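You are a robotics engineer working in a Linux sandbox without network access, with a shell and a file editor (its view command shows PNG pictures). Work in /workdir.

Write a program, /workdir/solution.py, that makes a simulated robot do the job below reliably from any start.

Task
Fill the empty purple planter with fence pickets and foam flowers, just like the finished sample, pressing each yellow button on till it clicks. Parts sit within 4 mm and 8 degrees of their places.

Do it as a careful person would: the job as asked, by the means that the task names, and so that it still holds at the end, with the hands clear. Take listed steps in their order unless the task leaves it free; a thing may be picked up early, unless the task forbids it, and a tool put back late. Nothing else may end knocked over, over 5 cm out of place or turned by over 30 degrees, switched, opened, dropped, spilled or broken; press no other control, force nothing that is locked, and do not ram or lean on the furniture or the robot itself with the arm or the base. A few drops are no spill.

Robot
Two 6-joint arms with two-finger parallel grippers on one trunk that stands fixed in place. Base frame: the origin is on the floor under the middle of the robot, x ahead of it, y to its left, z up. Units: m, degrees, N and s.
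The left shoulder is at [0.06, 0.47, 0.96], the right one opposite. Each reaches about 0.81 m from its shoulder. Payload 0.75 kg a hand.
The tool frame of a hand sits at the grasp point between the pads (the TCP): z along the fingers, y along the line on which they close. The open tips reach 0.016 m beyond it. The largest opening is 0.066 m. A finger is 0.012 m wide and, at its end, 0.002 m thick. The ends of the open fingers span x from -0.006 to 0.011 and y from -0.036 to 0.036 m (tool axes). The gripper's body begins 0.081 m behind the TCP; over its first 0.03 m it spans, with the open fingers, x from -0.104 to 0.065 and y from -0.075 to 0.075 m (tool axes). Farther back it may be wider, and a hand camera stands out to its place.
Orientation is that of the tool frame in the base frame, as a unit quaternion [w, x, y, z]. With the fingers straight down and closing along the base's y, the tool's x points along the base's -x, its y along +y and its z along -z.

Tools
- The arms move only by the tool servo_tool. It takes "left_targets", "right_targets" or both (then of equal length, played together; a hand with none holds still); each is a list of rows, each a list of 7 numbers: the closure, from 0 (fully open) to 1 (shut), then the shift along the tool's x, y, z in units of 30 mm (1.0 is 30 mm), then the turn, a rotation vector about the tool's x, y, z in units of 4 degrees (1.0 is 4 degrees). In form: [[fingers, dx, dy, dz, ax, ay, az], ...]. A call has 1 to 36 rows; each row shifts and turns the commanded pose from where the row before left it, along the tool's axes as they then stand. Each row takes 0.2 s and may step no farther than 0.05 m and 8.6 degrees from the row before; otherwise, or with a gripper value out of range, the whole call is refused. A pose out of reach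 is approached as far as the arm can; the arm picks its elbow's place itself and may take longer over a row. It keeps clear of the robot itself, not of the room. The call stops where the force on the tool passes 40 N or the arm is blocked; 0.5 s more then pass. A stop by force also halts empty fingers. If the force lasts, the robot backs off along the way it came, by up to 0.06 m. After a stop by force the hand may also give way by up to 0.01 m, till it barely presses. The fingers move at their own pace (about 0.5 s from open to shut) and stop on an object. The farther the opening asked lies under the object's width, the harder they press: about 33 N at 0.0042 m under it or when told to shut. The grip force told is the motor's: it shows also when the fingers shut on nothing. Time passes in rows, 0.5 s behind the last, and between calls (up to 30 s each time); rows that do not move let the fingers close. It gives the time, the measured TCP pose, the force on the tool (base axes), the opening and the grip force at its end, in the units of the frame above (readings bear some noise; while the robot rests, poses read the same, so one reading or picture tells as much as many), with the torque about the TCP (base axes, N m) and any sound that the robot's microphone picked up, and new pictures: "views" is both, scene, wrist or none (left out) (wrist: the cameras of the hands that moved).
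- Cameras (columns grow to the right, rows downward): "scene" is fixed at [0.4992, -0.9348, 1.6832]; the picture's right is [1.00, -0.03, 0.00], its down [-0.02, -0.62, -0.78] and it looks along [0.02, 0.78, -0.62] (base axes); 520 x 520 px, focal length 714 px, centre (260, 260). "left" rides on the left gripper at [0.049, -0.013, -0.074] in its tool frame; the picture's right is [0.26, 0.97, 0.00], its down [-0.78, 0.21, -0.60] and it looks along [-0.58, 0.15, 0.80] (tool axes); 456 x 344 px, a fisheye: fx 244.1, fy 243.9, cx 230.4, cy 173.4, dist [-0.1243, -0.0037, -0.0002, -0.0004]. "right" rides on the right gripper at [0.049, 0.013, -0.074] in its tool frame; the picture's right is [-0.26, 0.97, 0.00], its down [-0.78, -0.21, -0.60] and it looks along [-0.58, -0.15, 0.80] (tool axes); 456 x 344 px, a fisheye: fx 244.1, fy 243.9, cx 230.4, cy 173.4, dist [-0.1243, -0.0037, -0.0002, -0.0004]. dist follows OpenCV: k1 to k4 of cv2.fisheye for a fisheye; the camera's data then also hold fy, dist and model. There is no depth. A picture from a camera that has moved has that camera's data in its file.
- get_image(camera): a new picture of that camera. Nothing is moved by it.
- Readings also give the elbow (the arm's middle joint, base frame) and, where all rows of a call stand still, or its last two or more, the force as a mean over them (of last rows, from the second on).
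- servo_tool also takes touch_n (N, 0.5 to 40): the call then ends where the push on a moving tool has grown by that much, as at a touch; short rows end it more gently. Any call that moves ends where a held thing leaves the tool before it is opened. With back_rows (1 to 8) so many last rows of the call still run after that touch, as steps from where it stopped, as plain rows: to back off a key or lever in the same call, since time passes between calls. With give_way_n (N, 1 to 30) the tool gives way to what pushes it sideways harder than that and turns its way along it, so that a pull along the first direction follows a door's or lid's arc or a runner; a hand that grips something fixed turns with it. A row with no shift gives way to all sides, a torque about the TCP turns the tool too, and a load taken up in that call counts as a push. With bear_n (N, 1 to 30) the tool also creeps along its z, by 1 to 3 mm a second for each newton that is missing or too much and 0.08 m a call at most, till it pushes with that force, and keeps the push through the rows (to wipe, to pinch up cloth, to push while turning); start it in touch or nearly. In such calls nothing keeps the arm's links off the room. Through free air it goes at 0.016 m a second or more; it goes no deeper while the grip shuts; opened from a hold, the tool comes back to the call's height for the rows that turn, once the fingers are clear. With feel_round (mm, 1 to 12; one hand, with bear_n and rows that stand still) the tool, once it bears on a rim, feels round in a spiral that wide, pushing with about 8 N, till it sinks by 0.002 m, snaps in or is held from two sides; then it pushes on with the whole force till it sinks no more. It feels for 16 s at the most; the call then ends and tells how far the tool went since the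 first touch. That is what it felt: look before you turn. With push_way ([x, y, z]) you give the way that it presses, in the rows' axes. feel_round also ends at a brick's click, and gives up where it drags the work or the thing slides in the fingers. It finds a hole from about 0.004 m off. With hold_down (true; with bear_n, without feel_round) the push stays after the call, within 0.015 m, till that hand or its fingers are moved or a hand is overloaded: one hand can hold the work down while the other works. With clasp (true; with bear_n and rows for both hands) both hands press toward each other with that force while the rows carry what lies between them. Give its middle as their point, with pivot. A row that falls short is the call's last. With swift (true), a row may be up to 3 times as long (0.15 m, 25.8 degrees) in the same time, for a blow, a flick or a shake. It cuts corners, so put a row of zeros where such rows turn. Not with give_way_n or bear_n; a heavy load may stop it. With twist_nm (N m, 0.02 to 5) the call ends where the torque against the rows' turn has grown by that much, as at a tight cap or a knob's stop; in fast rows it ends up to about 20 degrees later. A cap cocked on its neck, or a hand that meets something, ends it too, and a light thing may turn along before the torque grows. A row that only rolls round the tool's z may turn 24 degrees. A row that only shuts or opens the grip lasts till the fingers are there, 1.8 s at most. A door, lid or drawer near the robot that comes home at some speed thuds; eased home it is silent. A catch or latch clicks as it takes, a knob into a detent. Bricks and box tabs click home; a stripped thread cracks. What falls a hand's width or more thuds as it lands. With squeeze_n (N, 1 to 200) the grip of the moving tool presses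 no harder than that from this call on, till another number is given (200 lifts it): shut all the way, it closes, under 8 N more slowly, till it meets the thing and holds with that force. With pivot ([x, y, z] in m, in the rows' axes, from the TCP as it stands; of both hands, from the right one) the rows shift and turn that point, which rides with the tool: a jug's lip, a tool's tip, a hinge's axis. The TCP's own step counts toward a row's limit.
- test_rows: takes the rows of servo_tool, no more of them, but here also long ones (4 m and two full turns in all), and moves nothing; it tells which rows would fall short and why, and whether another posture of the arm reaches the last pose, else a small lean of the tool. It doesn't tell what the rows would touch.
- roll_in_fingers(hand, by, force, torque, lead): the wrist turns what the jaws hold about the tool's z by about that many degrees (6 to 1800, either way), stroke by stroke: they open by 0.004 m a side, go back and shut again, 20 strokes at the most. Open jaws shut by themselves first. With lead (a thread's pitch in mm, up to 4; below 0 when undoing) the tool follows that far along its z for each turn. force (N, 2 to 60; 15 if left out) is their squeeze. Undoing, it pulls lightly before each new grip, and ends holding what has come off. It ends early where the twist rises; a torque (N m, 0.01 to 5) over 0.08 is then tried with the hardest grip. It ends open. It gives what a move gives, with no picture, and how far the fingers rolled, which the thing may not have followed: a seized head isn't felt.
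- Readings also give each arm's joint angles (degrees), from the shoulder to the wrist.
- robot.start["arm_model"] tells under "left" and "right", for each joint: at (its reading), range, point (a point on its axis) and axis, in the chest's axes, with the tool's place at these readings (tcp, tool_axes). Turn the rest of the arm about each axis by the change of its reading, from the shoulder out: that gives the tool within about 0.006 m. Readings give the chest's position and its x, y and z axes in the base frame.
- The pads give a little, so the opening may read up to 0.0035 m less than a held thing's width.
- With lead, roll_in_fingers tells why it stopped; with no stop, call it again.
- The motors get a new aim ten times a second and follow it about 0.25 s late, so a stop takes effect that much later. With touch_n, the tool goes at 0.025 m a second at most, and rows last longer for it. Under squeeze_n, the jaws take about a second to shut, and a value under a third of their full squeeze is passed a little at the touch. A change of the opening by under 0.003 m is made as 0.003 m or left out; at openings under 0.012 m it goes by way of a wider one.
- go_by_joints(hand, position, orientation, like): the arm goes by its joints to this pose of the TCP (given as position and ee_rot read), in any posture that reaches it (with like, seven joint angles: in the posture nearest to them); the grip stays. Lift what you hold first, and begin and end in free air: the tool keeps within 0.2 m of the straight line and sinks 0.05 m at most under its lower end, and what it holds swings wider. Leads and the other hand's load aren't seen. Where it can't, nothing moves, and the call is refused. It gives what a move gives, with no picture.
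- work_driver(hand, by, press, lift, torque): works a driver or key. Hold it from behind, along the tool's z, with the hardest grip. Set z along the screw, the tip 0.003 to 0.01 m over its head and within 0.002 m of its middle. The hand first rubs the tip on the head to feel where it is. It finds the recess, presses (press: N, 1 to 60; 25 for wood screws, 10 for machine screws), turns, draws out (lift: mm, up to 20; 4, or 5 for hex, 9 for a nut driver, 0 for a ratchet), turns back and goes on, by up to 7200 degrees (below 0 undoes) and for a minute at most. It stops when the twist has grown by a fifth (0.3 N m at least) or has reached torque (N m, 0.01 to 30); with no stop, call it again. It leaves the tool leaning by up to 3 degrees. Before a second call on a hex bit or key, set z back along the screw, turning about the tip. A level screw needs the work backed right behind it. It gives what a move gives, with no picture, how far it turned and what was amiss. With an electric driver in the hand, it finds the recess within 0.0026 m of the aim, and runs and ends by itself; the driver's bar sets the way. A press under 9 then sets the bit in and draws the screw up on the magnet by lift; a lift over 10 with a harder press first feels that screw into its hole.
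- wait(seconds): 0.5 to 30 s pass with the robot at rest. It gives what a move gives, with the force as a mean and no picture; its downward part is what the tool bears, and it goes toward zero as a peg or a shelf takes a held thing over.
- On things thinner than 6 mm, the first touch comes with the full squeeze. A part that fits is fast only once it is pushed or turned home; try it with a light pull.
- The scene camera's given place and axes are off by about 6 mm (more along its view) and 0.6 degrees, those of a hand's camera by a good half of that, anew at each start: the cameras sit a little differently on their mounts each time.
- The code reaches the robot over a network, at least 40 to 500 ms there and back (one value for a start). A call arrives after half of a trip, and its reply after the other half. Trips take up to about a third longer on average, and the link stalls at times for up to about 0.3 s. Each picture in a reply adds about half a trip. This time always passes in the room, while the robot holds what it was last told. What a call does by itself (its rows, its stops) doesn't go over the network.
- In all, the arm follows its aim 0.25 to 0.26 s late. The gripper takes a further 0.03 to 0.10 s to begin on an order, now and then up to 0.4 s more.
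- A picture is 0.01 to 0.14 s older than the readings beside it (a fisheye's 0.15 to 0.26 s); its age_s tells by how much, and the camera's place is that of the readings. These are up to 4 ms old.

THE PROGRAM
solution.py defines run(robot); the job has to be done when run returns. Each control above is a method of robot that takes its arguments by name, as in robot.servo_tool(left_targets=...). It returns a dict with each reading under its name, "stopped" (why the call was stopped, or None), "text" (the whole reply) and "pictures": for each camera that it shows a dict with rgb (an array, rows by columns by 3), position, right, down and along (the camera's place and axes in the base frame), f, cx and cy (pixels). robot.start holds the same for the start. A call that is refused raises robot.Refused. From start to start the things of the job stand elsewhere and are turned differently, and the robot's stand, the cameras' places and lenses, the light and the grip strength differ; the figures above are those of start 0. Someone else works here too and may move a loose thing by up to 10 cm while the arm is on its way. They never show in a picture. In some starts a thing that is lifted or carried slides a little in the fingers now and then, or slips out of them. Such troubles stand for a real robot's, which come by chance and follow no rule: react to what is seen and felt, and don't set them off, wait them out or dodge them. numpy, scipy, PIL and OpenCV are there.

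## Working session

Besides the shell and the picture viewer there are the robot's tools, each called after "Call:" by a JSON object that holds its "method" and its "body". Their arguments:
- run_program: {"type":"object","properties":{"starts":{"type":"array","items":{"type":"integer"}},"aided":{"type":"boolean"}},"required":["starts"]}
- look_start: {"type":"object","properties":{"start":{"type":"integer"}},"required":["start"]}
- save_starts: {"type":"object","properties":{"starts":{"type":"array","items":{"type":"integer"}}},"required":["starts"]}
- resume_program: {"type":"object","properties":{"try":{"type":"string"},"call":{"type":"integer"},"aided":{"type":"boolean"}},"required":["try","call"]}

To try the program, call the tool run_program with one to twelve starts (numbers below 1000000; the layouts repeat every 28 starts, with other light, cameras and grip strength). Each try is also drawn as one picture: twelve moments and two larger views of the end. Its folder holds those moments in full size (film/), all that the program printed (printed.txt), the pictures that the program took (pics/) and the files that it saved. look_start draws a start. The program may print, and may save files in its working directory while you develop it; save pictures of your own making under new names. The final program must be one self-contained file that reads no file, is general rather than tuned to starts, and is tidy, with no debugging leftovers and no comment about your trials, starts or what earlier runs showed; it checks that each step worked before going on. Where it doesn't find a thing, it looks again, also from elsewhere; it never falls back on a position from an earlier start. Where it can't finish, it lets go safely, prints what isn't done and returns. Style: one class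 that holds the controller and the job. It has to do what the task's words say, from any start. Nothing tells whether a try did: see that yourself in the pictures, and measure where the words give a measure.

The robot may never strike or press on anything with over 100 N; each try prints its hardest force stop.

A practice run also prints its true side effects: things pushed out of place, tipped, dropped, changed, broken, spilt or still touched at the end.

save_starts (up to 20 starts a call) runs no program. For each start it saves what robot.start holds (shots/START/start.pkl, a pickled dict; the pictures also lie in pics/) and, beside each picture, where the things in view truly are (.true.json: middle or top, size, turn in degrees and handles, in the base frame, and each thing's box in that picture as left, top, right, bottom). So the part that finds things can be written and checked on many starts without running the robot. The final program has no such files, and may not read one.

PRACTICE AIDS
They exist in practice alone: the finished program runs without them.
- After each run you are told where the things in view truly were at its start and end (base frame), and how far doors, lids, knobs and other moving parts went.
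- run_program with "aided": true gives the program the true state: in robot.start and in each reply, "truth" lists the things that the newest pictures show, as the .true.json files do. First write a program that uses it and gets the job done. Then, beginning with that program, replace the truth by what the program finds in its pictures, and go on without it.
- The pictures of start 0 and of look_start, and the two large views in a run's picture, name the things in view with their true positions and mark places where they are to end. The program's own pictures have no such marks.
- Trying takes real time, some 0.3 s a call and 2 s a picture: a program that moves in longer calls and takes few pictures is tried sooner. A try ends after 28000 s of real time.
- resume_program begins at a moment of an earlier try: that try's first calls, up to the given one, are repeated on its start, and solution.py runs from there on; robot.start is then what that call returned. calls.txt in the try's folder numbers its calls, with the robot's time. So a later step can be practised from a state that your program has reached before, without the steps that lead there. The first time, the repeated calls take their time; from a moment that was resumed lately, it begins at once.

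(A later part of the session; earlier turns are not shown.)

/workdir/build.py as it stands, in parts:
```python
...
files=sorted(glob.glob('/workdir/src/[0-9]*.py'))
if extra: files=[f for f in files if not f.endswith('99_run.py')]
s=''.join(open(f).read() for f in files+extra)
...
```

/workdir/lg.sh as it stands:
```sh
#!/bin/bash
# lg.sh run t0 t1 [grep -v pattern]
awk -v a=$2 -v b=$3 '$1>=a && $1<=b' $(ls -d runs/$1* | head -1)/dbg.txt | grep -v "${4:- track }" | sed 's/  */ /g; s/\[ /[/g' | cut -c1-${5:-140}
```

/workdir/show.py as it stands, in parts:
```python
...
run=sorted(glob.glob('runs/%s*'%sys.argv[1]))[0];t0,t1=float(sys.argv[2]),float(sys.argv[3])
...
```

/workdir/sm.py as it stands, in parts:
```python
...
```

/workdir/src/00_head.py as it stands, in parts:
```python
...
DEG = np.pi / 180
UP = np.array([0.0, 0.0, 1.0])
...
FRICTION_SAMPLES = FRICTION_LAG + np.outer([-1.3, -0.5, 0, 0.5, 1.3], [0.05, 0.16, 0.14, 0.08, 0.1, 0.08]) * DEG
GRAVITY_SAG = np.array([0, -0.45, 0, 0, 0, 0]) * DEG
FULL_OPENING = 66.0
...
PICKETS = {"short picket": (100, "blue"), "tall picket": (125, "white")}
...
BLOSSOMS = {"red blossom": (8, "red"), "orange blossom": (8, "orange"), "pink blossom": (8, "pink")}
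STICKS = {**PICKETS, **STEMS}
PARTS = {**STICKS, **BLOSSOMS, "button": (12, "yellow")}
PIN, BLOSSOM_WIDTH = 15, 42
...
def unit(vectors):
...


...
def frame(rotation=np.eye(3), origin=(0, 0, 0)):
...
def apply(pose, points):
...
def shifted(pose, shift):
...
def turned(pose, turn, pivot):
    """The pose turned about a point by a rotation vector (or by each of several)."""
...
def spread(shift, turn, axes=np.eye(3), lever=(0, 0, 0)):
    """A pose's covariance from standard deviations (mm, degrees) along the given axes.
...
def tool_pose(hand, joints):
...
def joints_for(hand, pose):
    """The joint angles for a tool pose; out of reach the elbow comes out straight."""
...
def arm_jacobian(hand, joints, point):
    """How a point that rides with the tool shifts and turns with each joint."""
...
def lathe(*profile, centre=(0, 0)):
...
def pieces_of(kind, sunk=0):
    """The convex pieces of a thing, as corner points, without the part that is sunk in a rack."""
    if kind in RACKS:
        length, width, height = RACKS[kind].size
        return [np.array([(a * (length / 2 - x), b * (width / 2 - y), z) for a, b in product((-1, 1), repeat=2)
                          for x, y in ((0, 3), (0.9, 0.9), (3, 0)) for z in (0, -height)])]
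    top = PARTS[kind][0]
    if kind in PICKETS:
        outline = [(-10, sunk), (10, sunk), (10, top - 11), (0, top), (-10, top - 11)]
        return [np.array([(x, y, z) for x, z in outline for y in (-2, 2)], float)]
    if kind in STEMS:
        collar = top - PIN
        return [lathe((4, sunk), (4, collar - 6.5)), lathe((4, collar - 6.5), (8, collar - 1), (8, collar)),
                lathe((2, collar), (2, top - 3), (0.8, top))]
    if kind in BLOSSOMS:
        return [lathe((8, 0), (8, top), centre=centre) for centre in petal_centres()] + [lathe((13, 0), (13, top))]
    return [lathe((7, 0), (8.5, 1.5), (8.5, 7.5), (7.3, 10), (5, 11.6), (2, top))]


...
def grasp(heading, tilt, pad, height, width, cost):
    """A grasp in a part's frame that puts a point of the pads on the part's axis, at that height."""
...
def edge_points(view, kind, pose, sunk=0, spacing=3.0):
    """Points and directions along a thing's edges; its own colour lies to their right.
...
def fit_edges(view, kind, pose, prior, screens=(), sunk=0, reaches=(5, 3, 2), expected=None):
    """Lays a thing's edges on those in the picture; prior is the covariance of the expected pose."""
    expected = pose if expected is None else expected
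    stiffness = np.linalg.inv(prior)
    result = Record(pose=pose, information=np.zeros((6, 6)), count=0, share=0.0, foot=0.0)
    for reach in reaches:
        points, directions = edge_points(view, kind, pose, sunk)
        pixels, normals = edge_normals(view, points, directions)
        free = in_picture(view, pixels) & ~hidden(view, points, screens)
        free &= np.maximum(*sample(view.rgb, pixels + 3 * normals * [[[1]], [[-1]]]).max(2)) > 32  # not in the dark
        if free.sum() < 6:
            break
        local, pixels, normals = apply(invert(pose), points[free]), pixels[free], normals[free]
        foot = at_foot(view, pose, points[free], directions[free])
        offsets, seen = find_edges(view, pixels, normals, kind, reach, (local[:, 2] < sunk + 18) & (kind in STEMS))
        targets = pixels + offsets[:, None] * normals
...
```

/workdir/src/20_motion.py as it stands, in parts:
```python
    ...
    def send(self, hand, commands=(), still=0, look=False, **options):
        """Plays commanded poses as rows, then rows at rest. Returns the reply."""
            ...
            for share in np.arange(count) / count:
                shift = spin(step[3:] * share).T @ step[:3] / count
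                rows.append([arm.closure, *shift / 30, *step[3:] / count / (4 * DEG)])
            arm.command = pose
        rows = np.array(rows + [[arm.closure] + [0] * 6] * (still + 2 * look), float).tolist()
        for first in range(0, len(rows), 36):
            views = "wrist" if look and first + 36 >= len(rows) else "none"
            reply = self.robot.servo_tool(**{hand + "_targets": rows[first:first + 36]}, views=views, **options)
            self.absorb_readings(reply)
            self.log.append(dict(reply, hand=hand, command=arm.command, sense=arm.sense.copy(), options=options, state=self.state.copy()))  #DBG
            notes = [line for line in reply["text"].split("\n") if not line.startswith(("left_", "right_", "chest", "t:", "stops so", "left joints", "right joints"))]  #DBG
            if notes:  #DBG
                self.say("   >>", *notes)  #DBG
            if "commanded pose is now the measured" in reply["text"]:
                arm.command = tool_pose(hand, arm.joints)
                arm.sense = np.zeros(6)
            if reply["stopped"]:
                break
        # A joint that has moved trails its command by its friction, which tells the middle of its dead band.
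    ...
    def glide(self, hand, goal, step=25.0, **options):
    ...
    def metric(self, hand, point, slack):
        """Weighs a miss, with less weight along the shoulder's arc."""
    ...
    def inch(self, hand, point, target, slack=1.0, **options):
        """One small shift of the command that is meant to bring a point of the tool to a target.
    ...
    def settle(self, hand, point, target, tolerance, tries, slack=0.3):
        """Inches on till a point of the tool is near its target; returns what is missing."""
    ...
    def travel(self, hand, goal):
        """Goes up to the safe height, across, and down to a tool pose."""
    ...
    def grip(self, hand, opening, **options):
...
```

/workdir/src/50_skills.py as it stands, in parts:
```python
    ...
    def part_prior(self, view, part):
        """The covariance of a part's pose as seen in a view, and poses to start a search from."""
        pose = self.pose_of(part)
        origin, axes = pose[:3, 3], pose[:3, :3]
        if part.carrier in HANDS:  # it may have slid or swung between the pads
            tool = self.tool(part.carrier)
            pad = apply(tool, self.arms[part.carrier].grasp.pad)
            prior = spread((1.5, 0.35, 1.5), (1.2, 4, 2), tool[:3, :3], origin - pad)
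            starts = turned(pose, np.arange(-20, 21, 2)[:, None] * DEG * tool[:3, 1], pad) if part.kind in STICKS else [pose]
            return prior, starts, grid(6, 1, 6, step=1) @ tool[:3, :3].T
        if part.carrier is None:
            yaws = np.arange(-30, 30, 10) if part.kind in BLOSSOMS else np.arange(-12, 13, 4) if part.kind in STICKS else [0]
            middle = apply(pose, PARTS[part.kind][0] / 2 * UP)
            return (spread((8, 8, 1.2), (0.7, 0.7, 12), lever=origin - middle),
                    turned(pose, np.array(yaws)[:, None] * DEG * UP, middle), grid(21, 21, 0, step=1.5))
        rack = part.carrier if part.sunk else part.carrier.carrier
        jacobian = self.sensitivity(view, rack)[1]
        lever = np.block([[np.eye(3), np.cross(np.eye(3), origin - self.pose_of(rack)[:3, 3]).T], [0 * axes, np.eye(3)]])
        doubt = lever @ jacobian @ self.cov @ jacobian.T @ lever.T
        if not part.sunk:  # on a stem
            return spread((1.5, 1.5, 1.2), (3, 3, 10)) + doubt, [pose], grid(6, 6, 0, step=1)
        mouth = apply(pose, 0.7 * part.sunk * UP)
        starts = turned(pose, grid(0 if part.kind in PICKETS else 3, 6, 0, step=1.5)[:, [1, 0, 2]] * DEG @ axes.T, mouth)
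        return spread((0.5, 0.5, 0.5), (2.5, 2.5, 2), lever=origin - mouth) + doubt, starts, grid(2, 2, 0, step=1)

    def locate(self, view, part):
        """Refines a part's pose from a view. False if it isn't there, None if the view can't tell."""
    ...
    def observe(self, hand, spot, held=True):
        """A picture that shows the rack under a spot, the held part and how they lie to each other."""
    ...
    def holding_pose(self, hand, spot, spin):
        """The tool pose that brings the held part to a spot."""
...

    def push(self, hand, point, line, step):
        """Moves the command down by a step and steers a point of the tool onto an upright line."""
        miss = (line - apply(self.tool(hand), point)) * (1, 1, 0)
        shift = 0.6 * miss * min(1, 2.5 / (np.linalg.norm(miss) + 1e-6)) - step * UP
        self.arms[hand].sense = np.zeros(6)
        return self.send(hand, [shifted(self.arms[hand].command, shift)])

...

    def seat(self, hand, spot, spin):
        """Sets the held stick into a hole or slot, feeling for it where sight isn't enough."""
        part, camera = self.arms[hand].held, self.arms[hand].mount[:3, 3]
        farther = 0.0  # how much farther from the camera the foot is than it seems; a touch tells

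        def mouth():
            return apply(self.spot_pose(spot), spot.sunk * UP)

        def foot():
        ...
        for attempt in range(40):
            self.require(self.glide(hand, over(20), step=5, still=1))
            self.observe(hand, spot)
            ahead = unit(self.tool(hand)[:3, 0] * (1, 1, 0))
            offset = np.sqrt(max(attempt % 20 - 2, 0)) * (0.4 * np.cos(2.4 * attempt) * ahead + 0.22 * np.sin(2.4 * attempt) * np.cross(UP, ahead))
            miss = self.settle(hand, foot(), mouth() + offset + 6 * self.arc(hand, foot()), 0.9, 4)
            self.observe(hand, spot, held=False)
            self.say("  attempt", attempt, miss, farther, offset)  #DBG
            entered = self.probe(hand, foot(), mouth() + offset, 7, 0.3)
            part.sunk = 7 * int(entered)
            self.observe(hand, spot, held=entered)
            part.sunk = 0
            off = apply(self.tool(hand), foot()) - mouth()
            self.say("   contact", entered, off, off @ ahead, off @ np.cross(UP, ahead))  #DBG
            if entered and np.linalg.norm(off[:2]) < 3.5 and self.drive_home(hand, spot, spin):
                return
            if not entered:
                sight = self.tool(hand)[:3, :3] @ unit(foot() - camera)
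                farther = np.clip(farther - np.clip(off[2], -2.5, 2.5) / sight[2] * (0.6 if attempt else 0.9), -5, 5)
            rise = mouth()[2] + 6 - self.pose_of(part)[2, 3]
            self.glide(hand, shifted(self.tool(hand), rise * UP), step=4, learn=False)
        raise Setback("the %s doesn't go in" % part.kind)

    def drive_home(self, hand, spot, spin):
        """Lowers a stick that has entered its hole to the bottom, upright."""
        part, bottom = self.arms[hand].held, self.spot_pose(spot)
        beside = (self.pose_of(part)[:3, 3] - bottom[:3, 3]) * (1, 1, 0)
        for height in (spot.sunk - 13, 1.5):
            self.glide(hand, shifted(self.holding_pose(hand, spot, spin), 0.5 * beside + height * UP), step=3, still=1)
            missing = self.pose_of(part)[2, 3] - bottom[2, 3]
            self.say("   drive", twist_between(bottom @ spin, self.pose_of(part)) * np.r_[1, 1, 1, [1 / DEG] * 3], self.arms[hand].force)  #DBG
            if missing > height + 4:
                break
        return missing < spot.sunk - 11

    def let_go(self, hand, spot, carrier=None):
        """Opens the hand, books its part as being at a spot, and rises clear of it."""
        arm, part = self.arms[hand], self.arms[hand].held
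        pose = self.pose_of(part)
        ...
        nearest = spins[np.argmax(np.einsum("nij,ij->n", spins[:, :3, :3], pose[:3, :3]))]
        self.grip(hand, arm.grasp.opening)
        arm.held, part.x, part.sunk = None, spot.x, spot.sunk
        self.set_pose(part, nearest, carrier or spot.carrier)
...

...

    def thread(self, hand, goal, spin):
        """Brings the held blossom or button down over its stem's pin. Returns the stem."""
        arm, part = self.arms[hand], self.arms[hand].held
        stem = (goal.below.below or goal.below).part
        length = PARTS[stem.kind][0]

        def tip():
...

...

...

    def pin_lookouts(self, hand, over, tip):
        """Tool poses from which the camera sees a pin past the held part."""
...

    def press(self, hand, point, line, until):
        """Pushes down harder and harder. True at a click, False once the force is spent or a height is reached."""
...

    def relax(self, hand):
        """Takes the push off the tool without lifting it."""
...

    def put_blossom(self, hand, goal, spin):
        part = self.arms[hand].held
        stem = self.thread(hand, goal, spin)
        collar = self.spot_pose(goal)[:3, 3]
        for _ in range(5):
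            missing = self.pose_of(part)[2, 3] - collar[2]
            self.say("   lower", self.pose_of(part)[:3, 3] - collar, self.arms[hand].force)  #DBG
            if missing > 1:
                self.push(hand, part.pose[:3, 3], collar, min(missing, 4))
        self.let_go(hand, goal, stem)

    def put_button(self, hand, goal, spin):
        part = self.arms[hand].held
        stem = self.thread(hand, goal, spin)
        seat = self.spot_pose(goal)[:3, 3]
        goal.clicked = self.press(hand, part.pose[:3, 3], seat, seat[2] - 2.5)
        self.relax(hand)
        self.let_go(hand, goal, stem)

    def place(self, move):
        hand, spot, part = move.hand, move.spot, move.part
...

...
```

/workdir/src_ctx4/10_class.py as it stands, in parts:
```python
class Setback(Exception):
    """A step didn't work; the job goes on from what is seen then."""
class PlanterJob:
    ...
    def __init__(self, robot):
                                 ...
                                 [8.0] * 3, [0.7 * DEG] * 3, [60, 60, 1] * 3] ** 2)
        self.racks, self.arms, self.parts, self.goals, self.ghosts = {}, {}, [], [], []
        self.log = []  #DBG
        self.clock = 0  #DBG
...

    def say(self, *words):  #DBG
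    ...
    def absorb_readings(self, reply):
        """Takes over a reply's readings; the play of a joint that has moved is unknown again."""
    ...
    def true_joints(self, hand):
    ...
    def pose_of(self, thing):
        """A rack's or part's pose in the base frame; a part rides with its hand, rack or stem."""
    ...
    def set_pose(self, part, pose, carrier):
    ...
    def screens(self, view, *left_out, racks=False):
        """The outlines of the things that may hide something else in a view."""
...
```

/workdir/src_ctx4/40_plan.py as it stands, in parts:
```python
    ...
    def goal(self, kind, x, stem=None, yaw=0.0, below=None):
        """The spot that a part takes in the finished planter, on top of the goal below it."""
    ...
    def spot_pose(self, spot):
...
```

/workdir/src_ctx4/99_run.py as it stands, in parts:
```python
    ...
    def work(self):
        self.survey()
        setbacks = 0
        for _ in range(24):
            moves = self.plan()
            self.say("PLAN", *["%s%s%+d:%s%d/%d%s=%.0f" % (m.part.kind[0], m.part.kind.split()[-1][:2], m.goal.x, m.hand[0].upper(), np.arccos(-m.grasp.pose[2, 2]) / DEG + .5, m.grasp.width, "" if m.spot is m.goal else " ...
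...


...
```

View /workdir/v/a.png

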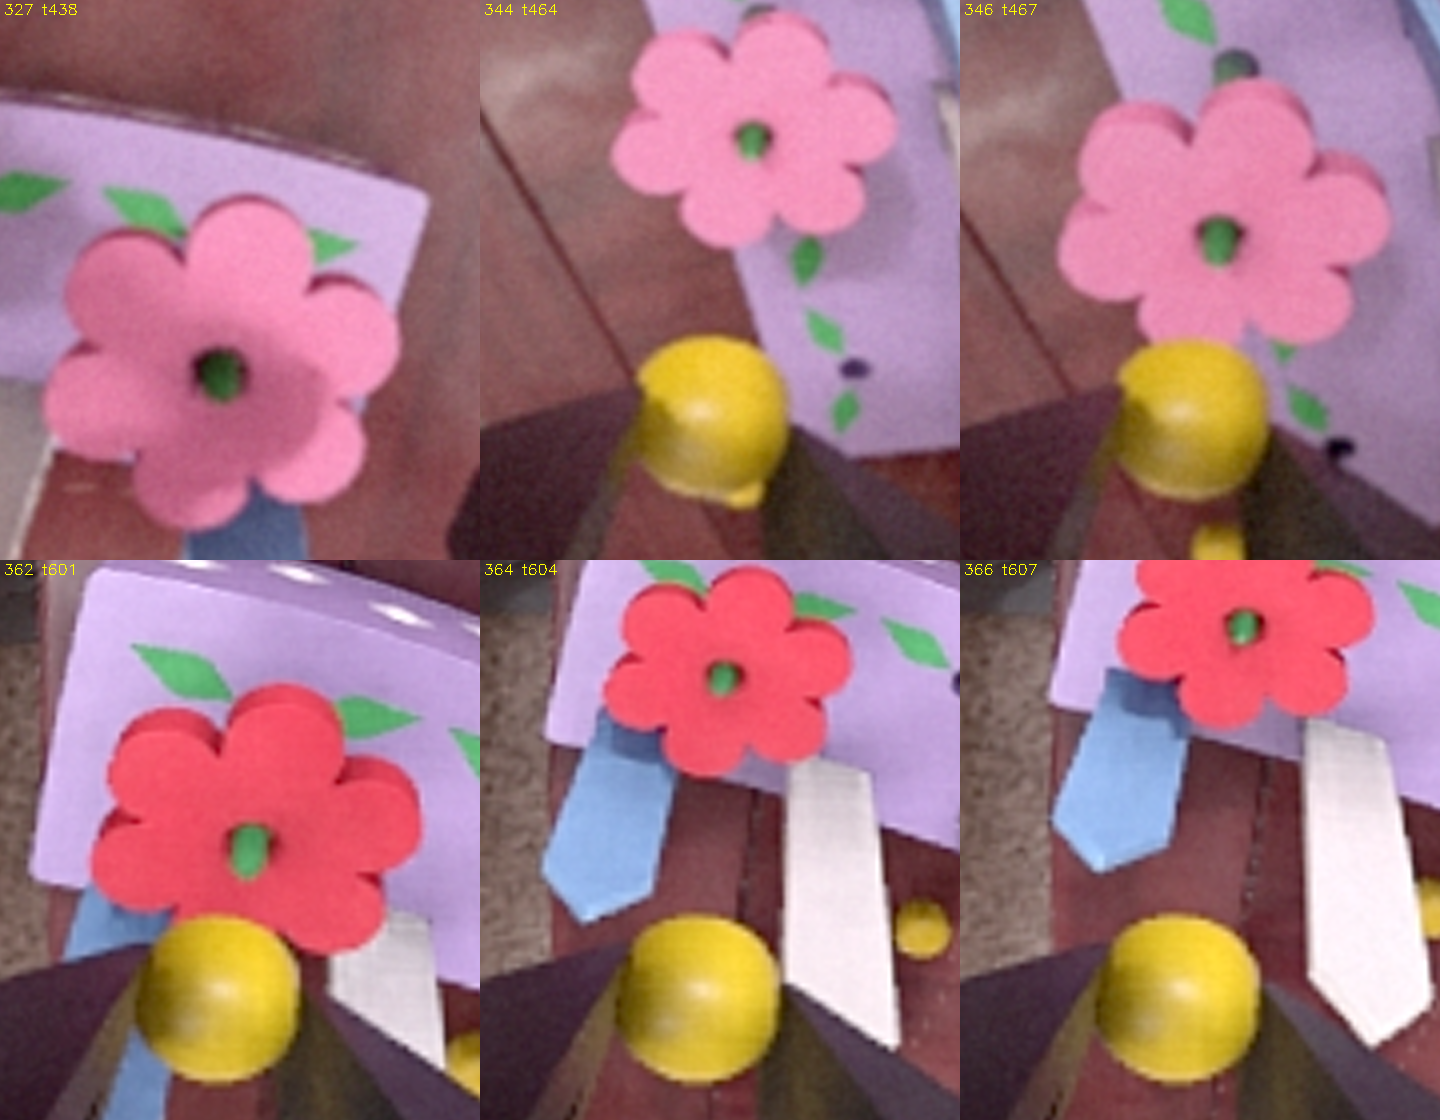

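```bash
cd /workdir && ./lg.sh 019_start1 185 268 "holder\|sample" 125 | grep -v "track.*planter True" | head -70
```

```text
186 probe [0.81 1.27 4.47] off 0.24 owed 0.6 2.9
187 probe [1.01 1.53 4.34] off 0.59 owed 2.5 2.3
188 probe [0.69 0.53 2.72] off 0.30 owed 0.4 1.1
189 probe [0.36 -0.04 2.31] off 0.59 owed 0.4 2.0
190 probe [0.31 0.32 2.46] off 0.27 owed 0.4 -1.5
192 probe [0.09 0.16 0.29] off 0.09 owed 0.0 2.0
193 probe [-0.51 -0.48 -1.85] off 0.22 owed 0.0 1.3
194 probe [-0.41 -0.18 -3.08] off 0.58 owed 0.8 4.6
196 probe [0.13 0.67 -3.21] off 1.54 owed 2.6 5.9
197 probe [0.46 1.28 -3.27] off 2.22 owed 4.6 6.3
197 contact False [0.54 1.19 -3.37] -1.28 0.26
201 locate 100 tall picket held *0.94/107/0.9 0.94/106/1.0 0.94/106/1.0 [0.1 0.16 0.03 0.06 -0.05 -0.02]
204 attempt 1 [-0.14 -0.88 -1.16] -2.4 [0. 0. 0.]
207 probe [-0.21 -0.19 2.57] off 0.97 owed 0.0 2.7
208 probe [0.44 0.92 2.72] off 0.26 owed 0.0 1.9
209 probe [0.42 0.66 0.85] off 0.51 owed 0.1 6.9
210 probe [0.41 1.04 0.85] off 0.85 owed 2.1 5.7
212 probe [0.42 1.25 0.79] off 1.06 owed 4.1 7.5
213 probe [-0.22 0.4 0.87] off 0.40 owed 6.2 6.0
213 contact False [0.37 0.67 1.29] -0.74 0.2
217 locate 113 tall picket held *0.90/105/0.9 0.93/106/1.0 0.93/106/1.0 [0.4 1.38 -0.02 0.78 -0.22 -0. ]
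220 attempt 2 [-0.25 -0.07 0.18] -1.59 [-0. 0. -0.]
223 probe [0.35 0.87 3.64] off 0.20 owed 0.0 1.4
224 probe [-0.11 0.26 0.81] off 0.24 owed 0.0 1.4
225 probe [-0.8 -0.3 -1.14] off 0.62 owed 0.0 1.0
226 probe [-0.53 0.08 -1.06] off 0.50 owed 2.1 1.0
227 probe [0.36 1.01 -2.15] off 1.62 owed 0.9 3.7
229 probe [0.31 1.21 -3.29] off 2.11 owed 0.9 3.9
230 probe [0.61 1.51 -5.03] off 2.99 owed 0.3 4.3
231 probe [0.48 1.53 -7.35] off 3.63 owed 0.0 3.2
231 locate 125 tall picket held *0.91/74/0.0 0.93/75/0.0 0.91/76/0.0 [-0.06 -0.63 0.04 -0.38 0.04 -0. ]
231 contact True [0.55 0.8 -7.59] -0.91 0.36
234 drive [0.35 0.82 15.03 -0.05 -0.27 0.22] [-12.2 -19.7 0.1]
238 locate 129 tall picket held *0.93/107/1.0 0.94/108/0.9 0.94/108/0.9 [-0.46 -0.78 0.02 -0.45 0.26 -0.02]
240 attempt 3 [-0.27 -0.57 0.24] -1.59 [0.12 -0.28 0. ]
242 probe [1.2 1.94 5.41] off 0.74 owed 1.2 2.5
243 probe [-0.22 -0.17 1.99] off 0.81 owed 0.0 1.6
244 probe [0.27 0.61 2.15] off 0.11 owed 0.0 0.1
246 probe [0.08 0.4 0.23] off 0.34 owed 0.1 1.1
247 probe [-0.65 -0.05 -1.7 ] off 0.54 owed 0.1 0.6
248 probe [-0.52 0.33 -2.02] off 0.84 owed 1.7 3.2
249 probe [-0.31 0.61 -2.1 ] off 1.10 owed 3.7 5.1
250 probe [-0.04 1.08 -2.56] off 1.69 owed 5.2 4.5
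250 contact False [0.25 0.83 -2.73] -0.87 0.06
255 locate 143 tall picket held *0.92/107/0.9 0.94/108/1.0 0.94/108/1.0 [-0.03 -0.23 -0. -0.13 0.02 -0. ]
257 attempt 4 [-0.56 -0.3 -0.26] -3.19 [0.07 0.55 0. ]
259 probe [-0.18 0.43 1.85] off 0.46 owed 0.0 5.1
260 probe [0.12 0.86 1.86] off 0.44 owed 0.0 5.5
261 probe [0.18 0.46 1.89] off 0.10 owed 0.0 -0.8
262 probe [0.28 0.04 1.92] off 0.41 owed 2.0 1.0
264 probe [0.45 0.9 1.86] off 0.46 owed 4.0 4.3
265 probe [1.26 1.77 1.5 ] off 1.68 owed 5.6 10.6
265 contact False [1.73 2.56 1.9 ] -2.88 1.11
```

```bash
cd /workdir && cat > ed.py <<'EOF'
H,C,M,E,P,S,R=['src/'+n for n in ('00_head.py','10_class.py','20_motion.py','30_see.py','40_plan.py','50_skills.py','99_run.py')]
def sub(path, old, new, count=1):
    s=open(path).read()
    assert s.count(old)>=1, (path, old)
    s=s.replace(old,new) if count==0 else s.replace(old,new,count)
    open(path,'w').write(s)
def between(path, a, b, new):
    s=open(path).read()
    i=s.index(a); j=s.index(b,i) if b else len(s)
    open(path,'w').write(s[:i]+new+s[j:])
EOF
python3 - <<'EOF'
from ed import *
sub(H,'GRAVITY_SAG =','STIFFNESS = np.array([5300, 5300, 5300, 2000, 2000, 2000]) / DEG  # N mm per radian\nGRAVITY_SAG =')
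sub(H,'"button": (12, "yellow")}','"button": (12, "yellow"), "pin": (7, "green")}')
sub(H,'''    if kind in BLOSSOMS:
        return [lathe((8, 0)''','''    if kind == "pin":  # as far as it stands out of a blossom
        return [lathe((2, 0), (2, top - 3), (0.8, top))]
    if kind in BLOSSOMS:
        return [lathe((8, 0)''')
sub(H,'edge_points(view, kind, pose, sunk)\n        pixels, normals','edge_points(view, kind, pose, sunk, 1.5 if kind == "pin" else 3.0)\n        pixels, normals')
sub(C,'self.racks, self.arms, self.parts, self.goals, self.ghosts = {}, {}, [], [], []','self.racks, self.arms, self.parts, self.goals, self.ghosts = {}, {}, [], [], []\n        self.clicks = 0')
sub(M,'''            self.absorb_readings(reply)
''','''            self.absorb_readings(reply)
            self.clicks += "click" in reply["text"]
''')
between(S,'    def push(','    def seat(','''    def compliance(self, hand, point):
        """The turns of the joints' aims, and the shift of a point of the tool, for each newton of downward push."""
        lift = arm_jacobian(hand, self.true_joints(hand), apply(self.tool(hand), point))[2]
        return -lift / STIFFNESS, lift ** 2 @ (1 / STIFFNESS)

    def push(self, hand, point, line, force):
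        """Pushes down by that many newtons more and steers a point of the tool onto an upright line."""
        arm = self.arms[hand]
        miss = (line - apply(self.tool(hand), point)) * (1, 1, 0)
        command = tool_pose(hand, joints_for(hand, arm.command) + force * self.compliance(hand, point)[0])
        arm.sense = np.zeros(6)
        return self.send(hand, [shifted(command, 0.7 * miss * min(1, 2.5 / (np.linalg.norm(miss) + 1e-6)))])

    def probe(self, hand, point, mouth, depth, leeway=0.3):
        """Steps a point of the tool down through a mouth. True at that depth, False if it stalls before.

        Just above the mouth it goes on only within the leeway of its way; only below it does it push firmly."""
        arm, arc, give = self.arms[hand], self.arc(hand, point), self.compliance(hand, point)[1]
        force, patience, middle = 0.0, 10, arm.middle
        for _ in range(45):
            here = apply(self.tool(hand), point)
            height = here[2] - mouth[2]
            if height < -depth or force > (19 if height < -1.2 else (5 + max(height, 0)) / max(give, 0.8)):
                break
            off = np.linalg.norm(self.metric(hand, point, 0) @ (here - mouth))
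            if patience and force * give < 2 and 0.9 < height < 4.5 and off > leeway:
                patience, step = patience - 1, 0
                reply = self.inch(hand, point, mouth + max(height, 2.5) * arc, 0.2)
            elif force * give > 1.5 and height < -1.2:
                step = 4 * give
                reply = self.push(hand, point, mouth, 4)
            else:
                step = 2 if height > -5 else 3
                beside = (arc - UP) * max(height - step, -0.5 if force * give < 1.5 else -step)
                reply = self.inch(hand, point, mouth + (height - step) * UP + beside, 0.45)
            gained = here[2] - apply(self.tool(hand), point)[2]
            if step:
                force = max(step - gained, 0) / give + force * (gained < min(step / 2, 1.2))
            middle = arm.middle if force < 1 and height > 0 else middle
            self.say("   probe", apply(self.tool(hand), point) - mouth, "off %.2f step %.1f force %.1f" % (np.linalg.norm(self.metric(hand, point, 0) @ (apply(self.tool(hand), point) - mouth)), step, force), arm.force)  #DBG
            if reply["stopped"]:
                break
        arm.middle = middle
        return apply(self.tool(hand), point)[2] < mouth[2] - depth

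''')
sub(S,'mouth() + offset, 7, 0.3)','mouth() + offset, 7)')
sub(S,'''            if entered and np.linalg.norm(off[:2]) < 3.5 and self.drive_home(hand, spot, spin):
                return
            if not entered:
                sight = self.tool(hand)[:3, :3] @ unit(foot() - camera)
                farther = np.clip(farther - np.clip(off[2], -2.5, 2.5) / sight[2] * (0.6 if attempt else 0.9), -5, 5)
''','''            if entered and np.linalg.norm(off[:2]) < 3.5:
                self.probe(hand, foot(), mouth() + 0.5 * off * (1, 1, 0), spot.sunk - 5)
                if apply(self.tool(hand), foot())[2] < mouth()[2] - 10:
                    return
            elif not entered:  # a stall lower than expected may also be a jam in the hole
                sight = self.tool(hand)[:3, :3] @ unit(foot() - camera)
                farther = np.clip(farther - np.clip(0.8 * off[2], -1.5 if attempt < 2 else -0.7, 2.5) / sight[2], -5, 5)
''')
between(S,'    def drive_home(','    def let_go','')
sub(S,'''        self.grip(hand, arm.grasp.opening)
        arm.held, part.x''','''        self.relax(hand)
        self.grip(hand, arm.grasp.opening)
        arm.held, part.x''')
between(S,'    def thread(','    def pin_lookouts','''    def locate_pin(self, view, stem, blossom):
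        """Refines how a stem leans from the pin in its blossom's eye."""
        if not self.locate(view, blossom):
            return False
        crown = self.pose_of(blossom)
        eye = frame(self.pose_of(stem)[:3, :3], apply(crown, PARTS[blossom.kind][0] * UP))
        fit = fit_edges(view, "pin", eye, spread((0.8, 0.8, 0.2), 0.5), self.screens(view, stem, blossom), reaches=(3, 2, 2))
        self.log[-1].setdefault("fits", []).append(fit)  #DBG
        self.say("  pin", fit.share, fit.count, fit.pose[:3, 3] - eye[:3, 3], eye[:3, 3] - apply(self.pose_of(stem), (PARTS[stem.kind][0] - 7) * UP))  #DBG
        pin, pose = (fit.pose if fit.share > 0.4 else eye)[:3, 3], self.pose_of(stem)
        mouth = apply(pose, 0.5 * stem.sunk * UP)
        self.set_pose(stem, turned(pose, np.cross(pose[:3, 2], unit(pin - mouth)), mouth), stem.carrier)
        self.set_pose(blossom, crown, stem)
        return fit.count > 0

    def thread(self, hand, goal, spin):
        """Brings the held blossom or button down over its stem's pin. Returns the stem."""
        part, blossom = self.arms[hand].held, goal.below.below and goal.below.part
        stem, base = (goal.below.below or goal.below).part, part.pose[:3, 3]

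        def tip():
            return apply(self.pose_of(stem), PARTS[stem.kind][0] * UP)

        def over(height):
            tool = self.holding_pose(hand, goal, spin)
            return shifted(tool, tip() + height * UP - apply(tool, part.pose[:3, 3]))

        for attempt, offset in enumerate([(0, 0), (0, 0), (1.2, 0), (-1.2, 0), (0, 1.2), (0, -1.2)]):
            for pose in self.pin_lookouts(hand, over, tip()):
                self.travel(hand, pose)
                view = self.observe(hand, goal)
                if self.locate_pin(view, stem, blossom) if blossom else self.locate(view, stem):
                    break
            else:
                raise Setback("the stem can't be seen")
            self.travel(hand, over(11))
            self.observe(hand, goal)
            base, shift = part.pose[:3, 3], self.tool(hand)[:3, :2] * [[1], [1], [0]] @ offset
            miss = self.settle(hand, base, tip() + shift + 6 * self.arc(hand, base), 0.9, 4)
            self.observe(hand, goal)
            self.say("  attempt", attempt, miss)  #DBG
            self.probe(hand, base, tip() + shift, 4, 0.4)
            self.observe(hand, goal)
            self.say("   contact", self.pose_of(part)[:3, 3] - tip())  #DBG
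            if tip()[2] - self.pose_of(part)[2, 3] > (1.0 if blossom else 2.5):
                return stem
            self.glide(hand, shifted(self.tool(hand), 12 * UP), step=4, still=1, learn=False)
        raise Setback("the %s doesn't go on" % part.kind)

''')
sub(S,'stem, base = (goal.below.below or goal.below).part, part.pose[:3, 3]','stem = (goal.below.below or goal.below).part')
between(S,'    def press(','    def relax','''    def press(self, hand, point, seat, clicks):
        """Pushes a point of the tool down harder and harder. True once there are more than that many clicks."""
        for _ in range(12):
            if self.clicks > clicks:
                break
            reply = self.push(hand, point, seat, 4)
            here = apply(self.tool(hand), point)
            self.say("   press", here - seat, self.arms[hand].force)  #DBG
            if reply["stopped"] or here[2] < seat[2] - 7:
                break
        return self.clicks > clicks

''')
between(S,'    def put_blossom(','    def place(','''    def put_blossom(self, hand, goal, spin):
        stem = self.thread(hand, goal, spin)
        self.probe(hand, self.arms[hand].held.pose[:3, 3], self.spot_pose(goal)[:3, 3] + PIN * UP, PIN - 3)
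        self.let_go(hand, goal, stem)

    def put_button(self, hand, goal, spin):
        clicks = self.clicks
        stem = self.thread(hand, goal, spin)
        goal.clicked = self.press(hand, self.arms[hand].held.pose[:3, 3], self.spot_pose(goal)[:3, 3], clicks)
        self.observe(hand, goal)  #DBG
        self.say("  clicked", goal.clicked, self.pose_of(self.arms[hand].held)[:3, 3] - self.spot_pose(goal)[:3, 3])  #DBG
        self.let_go(hand, goal, stem)

''')
sub(S,'''            prior = spread((1.5, 0.35, 1.5), (1.2, 4, 2), tool[:3, :3], origin - pad)''','''            prior = spread((1.5, 0.35, 1.5), 0.1 if part.kind == "button" else (1.2, 4, 2), tool[:3, :3], origin - pad)''')
sub(R,'        setbacks = 0\n','        setbacks = 0\n        self.goals = [g for g in self.goals if g.kind not in PICKETS]  #DBG\n')
EOF
python3 build.py
```

```text
1835 lines
```

Call:
{"method": "run_program", "body": {"starts": [4,8], "aided": true}}

```text
start 4: the program ran to its end; ended at 488 s after 369 calls; force stops 0; side effects: none; picture: runs/020_start4/film.png
truly, at the start (base frame, m): doll planter middle [0.386, 0.08, 0.778], turned -95.0 degrees; short fence picket middle [0.481, -0.157, 0.816], turned -83.0 degrees; tall fence picket middle [0.485, -0.202, 0.828], turned -83.0 degrees; tall fence picket middle [0.469, -0.068, 0.828], turned -83.0 degrees; short fence picket middle [0.475, -0.113, 0.816], turned -83.0 degrees; medium flower stem middle [0.439, -0.14, 0.81], turned -83.0 degrees; foam blossom middle [0.281, 0.08, 0.764], turned 162.0 degrees; tall flower stem middle [0.446, -0.194, 0.823], turned -83.0 degrees; foam blossom middle [0.438, 0.245, 0.764], turned 155.0 degrees; short flower stem middle [0.433, -0.085,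 0.799], turned -83.0 degrees; foam blossom middle [0.239, 0.204, 0.764], turned 71.0 degrees; flower button middle [0.311, -0.043, 0.766], turned -44.0 degrees; flower button middle [0.499, 0.181, 0.766], turned 103.0 degrees; flower button middle [0.371, -0.066, 0.766], turned 89.0 degrees; stick holder middle [0.461, -0.137, 0.771], turned -83.0 degrees; sample planter middle [0.437, 0.4, 0.829], turned -97.0 degrees
truly, at the end (base frame, m): doll planter middle [0.386, 0.08, 0.778], turned -95.0 degrees; short fence picket middle [0.481, -0.157, 0.816], turned -83.0 degrees; tall fence picket middle [0.485, -0.202, 0.828], turned -83.0 degrees; tall fence picket middle [0.469, -0.068, 0.828], turned -83.0 degrees; short fence picket middle [0.475, -0.113, 0.816], turned -83.0 degrees; medium flower stem middle [0.379, 0.137, 0.819], turned -19.0 degrees; foam blossom middle [0.378, 0.136, 0.856], turned 145.0 degrees; tall flower stem middle [0.372, 0.079, 0.832], turned -20.0 degrees; foam blossom middle [0.438, 0.245, 0.764], turned 155.0 degrees; short flower stem middle [0.368, 0.027, 0.809], turned -75.0 degrees; foam blossom middle [0.367, 0.026, 0.834], turned -156.0 degrees; flower button middle [0.379, 0.137, 0.866], turned -147.0 degrees; flower button middle [0.367, 0.026, 0.844], turned 62.0 degrees; flower button middle [0.373, -0.04, 0.766], turned 102.0 degrees; sample planter middle [0.437, 0.4, 0.829], turned -97.0 degrees; foam strip middle [0.583, 0.52, 0.761], turned -95.0 degrees
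truly, parts that move: glue gun trigger slides from 0 (shut) to 10 (open) mm: -0 at the start, -0 to -0 on the way, -0 at the end; punch lever turns from 0 (shut) to 20 (open) degrees: -0 at the start, -0 to -0 on the way, -0 at the end; punch catch drawer slides from 0 (shut) to 62 (open) mm: 0 at the start, 0 to 0 on the way, 0 at the end; right desk drawer slides from 0 (shut) to 320 (open) mm: 0 at the start, 0 to 0 on the way, 0 at the end; punch ram slides from 0 (shut) to 22 (open) mm: 22 at the start, 22 to 22 on the way, 22 at the end

start 8: the program ran to its end; ended at 100 s after 46 calls; force stops 0; side effects: fb stem is still touched; picture: runs/020_start8/film.png
truly, at the start (base frame, m): doll planter middle [0.453, 0.09, 0.778], turned -96.0 degrees; short fence picket middle [0.488, -0.153, 0.816], turned -90.0 degrees; tall fence picket middle [0.487, -0.198, 0.828], turned -90.0 degrees; tall fence picket middle [0.487, -0.063, 0.828], turned -90.0 degrees; short fence picket middle [0.488, -0.108, 0.816], turned -90.0 degrees; medium flower stem middle [0.449, -0.131, 0.81], turned -90.0 degrees; foam blossom middle [0.383, -0.064, 0.764], turned 137.0 degrees; tall flower stem middle [0.449, -0.186, 0.823], turned -90.0 degrees; foam blossom middle [0.287, 0.085, 0.764], turned -50.0 degrees; short flower stem middle [0.449, -0.076, 0.799], turned -90.0 degrees; foam blossom middle [0.289, 0.239, 0.764], turned 29.0 degrees; flower button middle [0.289, 0.01, 0.766], turned -51.0 degrees; flower button middle [0.284, -0.132, 0.766], turned -155.0 degrees; flower button middle [0.294, -0.035, 0.766], turned 147.0 degrees; stick holder middle [0.471, -0.131, 0.771], turned -90.0 degrees; sample planter middle [0.405, 0.299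, 0.829], turned -76.0 degrees
truly, at the end (base frame, m): doll planter middle [0.453, 0.09, 0.778], turned -96.0 degrees; short fence picket middle [0.487, -0.153, 0.816], turned -90.0 degrees; tall fence picket middle [0.486, -0.198, 0.828], turned -90.0 degrees; tall fence picket middle [0.486, -0.063, 0.828], turned -90.0 degrees; short fence picket middle [0.487, -0.108, 0.816], turned -90.0 degrees; medium flower stem middle [0.449, -0.131, 0.81], turned -90.0 degrees; foam blossom middle [0.383, -0.064, 0.764], turned 137.0 degrees; tall flower stem middle [0.448, -0.186, 0.823], turned -90.0 degrees; foam blossom middle [0.287, 0.085, 0.764], turned -50.0 degrees; short flower stem middle [0.331, -0.547, 1.038], turned -133.0 degrees; foam blossom middle [0.289, 0.239, 0.764], turned 29.0 degrees; flower button middle [0.289, 0.01, 0.766], turned -51.0 degrees; flower button middle [0.284, -0.132, 0.766], turned -155.0 degrees; flower button middle [0.294, -0.035, 0.766], turned 147.0 degrees; sample planter middle [0.405, 0.299, 0.829], turned -76.0 degrees; foam strip middle [0.583, 0.52, 0.761], turned -95.0 degrees
truly, parts that move: glue gun trigger slides from 0 (shut) to 10 (open) mm: -0 at the start, -0 to -0 on the way, -0 at the end; punch lever turns from 0 (shut) to 20 (open) degrees: -0 at the start, -0 to -0 on the way, -0 at the end
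```

```bash
cd /workdir && python3 sm.py 020; ./lg.sh 020_start4 200 240 " track \|held" 125 | head -50; echo; ./lg.sh 020_start8 66 100 " track " 150 | tail -12
```

```text
020_start4 65:sst+55:R10/4=10#1 113:mst-55:R36/4=13#2 174:pbl-55:L0/42=10#1 226:rbl+55:L36/42=14#1 275:tst+0:R25/4=11 [the tall stem is not where it should be@326]#1 326:bbu-55:L18/17=16 <snap>#1 392:bbu+55:L31/17=17 ! in row 7 (left hand): the held thing le@419 [the button is not where it should be@419] 419:bbu+55:L31/17=20 [the button has moved@431] 431:bbu+55:L31/17=20 <snap>#1 480:end 488 cpu 28.99
020_start8 68:sst+55:R18/4=11 [the hand has no room@91] 100 cpu 15.97
201 opening 35.9
202 spin 5 0.0
206 spin 5 0.0
208 locate 144 medium stem *0.95/22/0.0 0.95/22/0.0 [-0. 0.04 -0.25 0.26 0.03 -0.09]
213 attempt 0 [-0.08 0.16 -1.21]
214 probe [0.78 -0.57 2.42] off 0.50 step 2.0 force 0.0 [-9.1 9.2 1.4]
215 probe [0.47 -0.74 1.84] off 0.51 step 0.0 force 0.0 [-5.8 5.6 -2. ]
216 probe [0.27 -0.55 2.02] off 0.26 step 0.0 force 0.0 [-5.2 4.7 -2.6]
217 probe [-0.45 0.31 -0.1 ] off 0.52 step 2.0 force 0.0 [7.8 -7.2 2.7]
218 probe [0.27 0.11 -2.09] off 0.60 step 2.0 force 0.0 [4.8 -5.3 3.9]
219 probe [0.23 0.59 -4.66] off 0.91 step 2.0 force 0.0 [3.6 -5.4 4. ]
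219 contact [0.2 0.69 -4.83]
220 probe [-0. -0.71 -8.07] off 2.28 step 3.0 force 0.1 [-1.7 2.5 4.6]
221 probe [0.82 0.73 -10.48] off 2.57 step 3.0 force 0.6 [-5.7 5.7 2.8]
222 probe [-0.44 -0.17 -13.54] off 2.91 step 3.0 force 0.0 [5.7 -4.4 4.7]
226 locate 163 pink blossom *0.87/104/0.0 0.87/107/0.0 [0.23 0.21 -1.01 -0.58 1.13 -0.46]
226 PLAN rbl+55:L36/42=14 tst+0:R25/4=11 obl+0:L18/42=12 bbu+0:L0/17=10 bbu+55:R10/17=10 bbu-55:L31/17=19
233 locate 166 red blossom *0.96/46/0.0 0.96/46/0.0 [-0.13 -2.08 0.58 -0.3 0.38 0.7 ]
237 locate 168 red blossom *0.88/106/0.0 0.88/106/0.0 [1.48 -0.1 -1.1 0.06 0.26 -0.15]
239 locate 171 red blossom *0.89/109/0.0 0.89/109/0.0 [0.14 -0.23 -0.18 0.14 -0.1 0.07]

68 table button 278.0 -128.0 0.980664
68 table button 290.0 -34.0 0.98015946
68 PLAN sst+55:R18/4=11 mst-55:L48/8=17 pbl-55:L18/42=11 tst+0:R42/8=15 bbu-55:L0/17=10 rbl+55:L0/42=10 obl+0:L0/42=10 bbu+0:L0/17=10 bbu+55:R18/17=11
75 locate 29 short stem *0.80/20/0.0 0.80/20/0.0 [0.05 -0.16 -0.15 -0.11 -0.06 -0.02]
78 locate 31 short stem *0.66/35/0.0 0.66/35/0.0 [0. -0.26 -0.32 -0.24 0.12 0.1 ]
82 locate 35 short stem *0.64/45/0.0 0.67/45/0.0 [0.18 -0.18 -0.35 -0.3 0.38 0.18]
87 at grasp [-0.22 -0.57 -0.64]
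89 opening 3.0
91 locate 43 short stem held 0.53/49/0.0 *0.75/44/0.2 0.75/44/0.2 [8.02 3. -0.86 2.5 -6.73 0.64]
91 spin 0 inf
91 SETBACK the hand has no room
100 cpu 15.97
```

```bash
cd /workdir && ./lg.sh 020_start4 352 392 " track \|locate" 135; echo; ./lg.sh 020_start4 405 420 " track " 230; ./lg.sh 020_start4 455 480 " track \|locate" 135 | head -24
```

```text
353 at grasp [-0.69 -0.23 -0.36]
354 opening 14.8
356 spin 22 6.94
362 spin 22 6.9
364 pin 0.62 21 [0.71 -0.16 0. ] [-0.82 -0.41 -0.75]
370 attempt 0 [0.2 -0.18 -0.33]
371 probe [0.72 -1.04 4.38] off 0.51 step 2.0 force 0.8 [-6.7 2.7 3.5]
372 probe [0.03 0.72 2.64] off 1.09 step 0.0 force 0.8 [6.5 -4.7 2.5]
372 probe [0.19 0.02 2.31] off 0.35 step 0.0 force 0.8 [7.2 -3.7 3.4]
373 probe [-0.07 -0.29 0.26] off 0.28 step 2.0 force 0.0 [-10.4 7.6 2.4]
374 probe [0.82 -0.36 -0.76] off 1.03 step 2.0 force 1.0 [-8.3 6. 2.6]
375 probe [-0.12 0.36 -2.9 ] off 0.35 step 2.0 force 0.0 [8.6 -5.2 3.6]
376 probe [-0.31 -0.29 -4.56] off 0.99 step 2.0 force 0.3 [9. -5.4 6.6]
376 contact [-1.23 -1.52 -5.91]
377 >> heard: snap
377 press [-1.53 -0.85 -0.52] [11.1 -7.8 8.7]
378 press [-1.54 -0.99 -0.7 ] [10.5 -8.1 11.4]
379 press [-1.36 -0.59 -0.71] [-0.9 0.8 11.1]
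380 press [-0.92 0.08 -0.7 ] [-3.6 1.5 12.6]
380 press [-1.35 0.72 -0.8 ] [-9. 5.3 14.4]
381 press [-0.75 0.63 -0.98] [3.4 -2.8 22.5]
382 press [-0.6 1.08 -1.01] [-9.4 7.1 21.5]
383 press [-0.52 1.17 -1.09] [-5.2 4.7 24.9]
384 press [-0.53 1.18 -1.17] [-2.2 1.8 27. ]
385 press [-1.04 1.45 -3.43] [-4.9 3.4 28.5]
386 press [-1.33 1.42 -4.78] [-13.1 9.7 28.1]
387 press [-1.33 1.32 -5.05] [-9. 6.5 33.5]
387 clicked False [-1.94 0.47 -1.7 ]
392 PLAN bbu+55:L31/17=17

408 locate 302 button *0.43/42/0.0 0.43/42/0.0 [0.5 0.18 -0.91 -0.06 -0.03 1.5 ]
413 at grasp [-0.59 -0.98 0.92]
415 opening 15.5
416 locate 310 button held *0.48/29/0.0 0.50/30/0.0 0.50/30/0.0 [0.44 -0.04 0.71 -0. -0. -0. ]
416 spin 22 4.98
419 >> stopped in row 7 (left hand): the held thing left the tool; the commanded pose is now the measured one
419 locate 312 button held *0.00/22/0.0 0.00/22/0.0 0.00/22/0.0 [0. 0. 0. 0. 0. 0.]
419 LOST button
419 SETBACK the button is not where it should be
419 PLAN bbu+55:L31/17=20
456 pin 0.5 22 [0.15 -0.03 0.01] [0.02 -0.19 -0.95]
461 attempt 0 [0.77 0.09 -0.64]
462 probe [0.47 -0.63 2.94] off 0.22 step 2.0 force 0.0 [-4.5 8.3 2.3]
463 probe [0.1 -0.35 0.46] off 0.26 step 2.0 force 0.0 [-5.3 9.4 2. ]
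464 probe [-0.71 1.11 -2.24] off 0.81 step 2.0 force 0.0 [3.3 -7.6 4.4]
465 probe [-0.95 0.21 -4.62] off 0.88 step 2.0 force 0.0 [0.9 -4.6 6.3]
465 contact [-0.77 0.23 -4.6 ]
466 press [-0.14 1.86 -0.82] [-1.7 3. 4.9]
467 >> heard: snap
467 press [-0.04 2.47 -2.03] [-0.6 -0.7 7.8]
468 press [0.39 2.19 -2.15] [-6.3 11.8 11.2]
468 press [1.04 0.96 -2.45] [-5.5 12.9 13.9]
469 press [0.8 0.78 -2.68] [-3.9 5.3 18.9]
470 press [0.35 0.51 -2.6 ] [-4. 11.2 19. ]
471 press [0.32 0.61 -2.64] [2. -2.6 24.2]
472 press [0.22 0.25 -2.74] [3.6 -7.3 27.8]
473 press [-0.6 0.97 -2.85] [-1.5 5.3 27.8]
474 press [-1.51 1.49 -3.78] [-6.4 14.3 29.1]
474 press [-1.79 1.5 -4.23] [-3.6 6.8 31.9]
475 press [-2.77 1.58 -6.76] [-4.2 8.3 34.8]
475 clicked False [-0.97 1.33 -3.6 ]
480 PLAN
```

```bash
cd /workdir && ./lg.sh 020_start4 312 326 " track " 135; python3 - <<'EOF'
import subprocess,cv2,numpy as np
ims=[]
for cmd in ('020_start4 318 327 o=1 c=4 n=2','020_start4 403 420 o=0 c=4 n=2','020_start8 80 92 o=2 c=4 n=2'):
    subprocess.run('python3 show.py %s'%cmd,shell=True)
    ims.append(cv2.imread('v/a.png')[:, :912])
print([i.shape for i in ims])
cv2.imwrite('v/a.png',np.vstack(ims))
EOF
```

```text
312 probe [0.5 1.51 5.27] off 0.38 step 2.0 force 0.3 [10.4 21.3 2.3]
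313 probe [0.64 1.39 5.24] off 0.24 step 2.0 force 1.3 [9.6 16.8 0.7]
314 probe [0.26 0.64 1.93] off 0.20 step 2.0 force 0.0 [11.7 21.3 2. ]
315 probe [0.21 0.38 1.39] off 0.08 step 2.0 force 0.8 [9.9 19.5 0.2]
315 probe [-0.05 -0.01 -1.33] off 0.31 step 2.0 force 0.0 [12.8 22.5 1.5]
316 probe [-0.11 0.08 -1.59] off 0.44 step 2.0 force 0.9 [13. 22.9 2.8]
317 probe [0.05 -1.14 -1.82] off 0.76 step 7.5 force 4.8 [5.6 9.3 -0.1]
318 probe [-1.71 -4.29 -4.31] off 3.36 step 7.5 force 2.7 [-0.1 -0.7 -0.7]
319 probe [-2.75 -5.73 -3.94] off 5.13 step 7.5 force 6.9 [-10.9 -20.8 -2.9]
320 probe [-4.09 -8.46 -12.09] off 5.76 step 7.5 force 0.0 [-12. -20.7 -2.6]
320 locate 233 tall stem held 0.32/66/0.0 *0.62/61/0.0 0.63/60/0.0 [4.72 8.11 -0.13 3.78 -2.04 0.56]
320 contact True [0.75 0.13 -12.02] -0.53 0.54
321 probe [0.11 0.39 -14.72] off 4.38 step 3.0 force 0.2 [-11.4 -20.2 -2. ]
322 probe [-1.43 -2.03 -20.06] off 3.26 step 3.0 force 0.0 [6.9 12.4 2.8]
326 locate 239 tall stem *0.49/53/0.0 0.64/47/0.0 [0.91 0.7 -0.3 3.1 -2.52 0.05]
326 LOST tall stem
326 SETBACK the tall stem is not where it should be
326 PLAN bbu-55:L18/17=16 bbu+55:L31/17=17
2
2
2
[(344, 912, 3), (344, 912, 3), (344, 912, 3)]
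```

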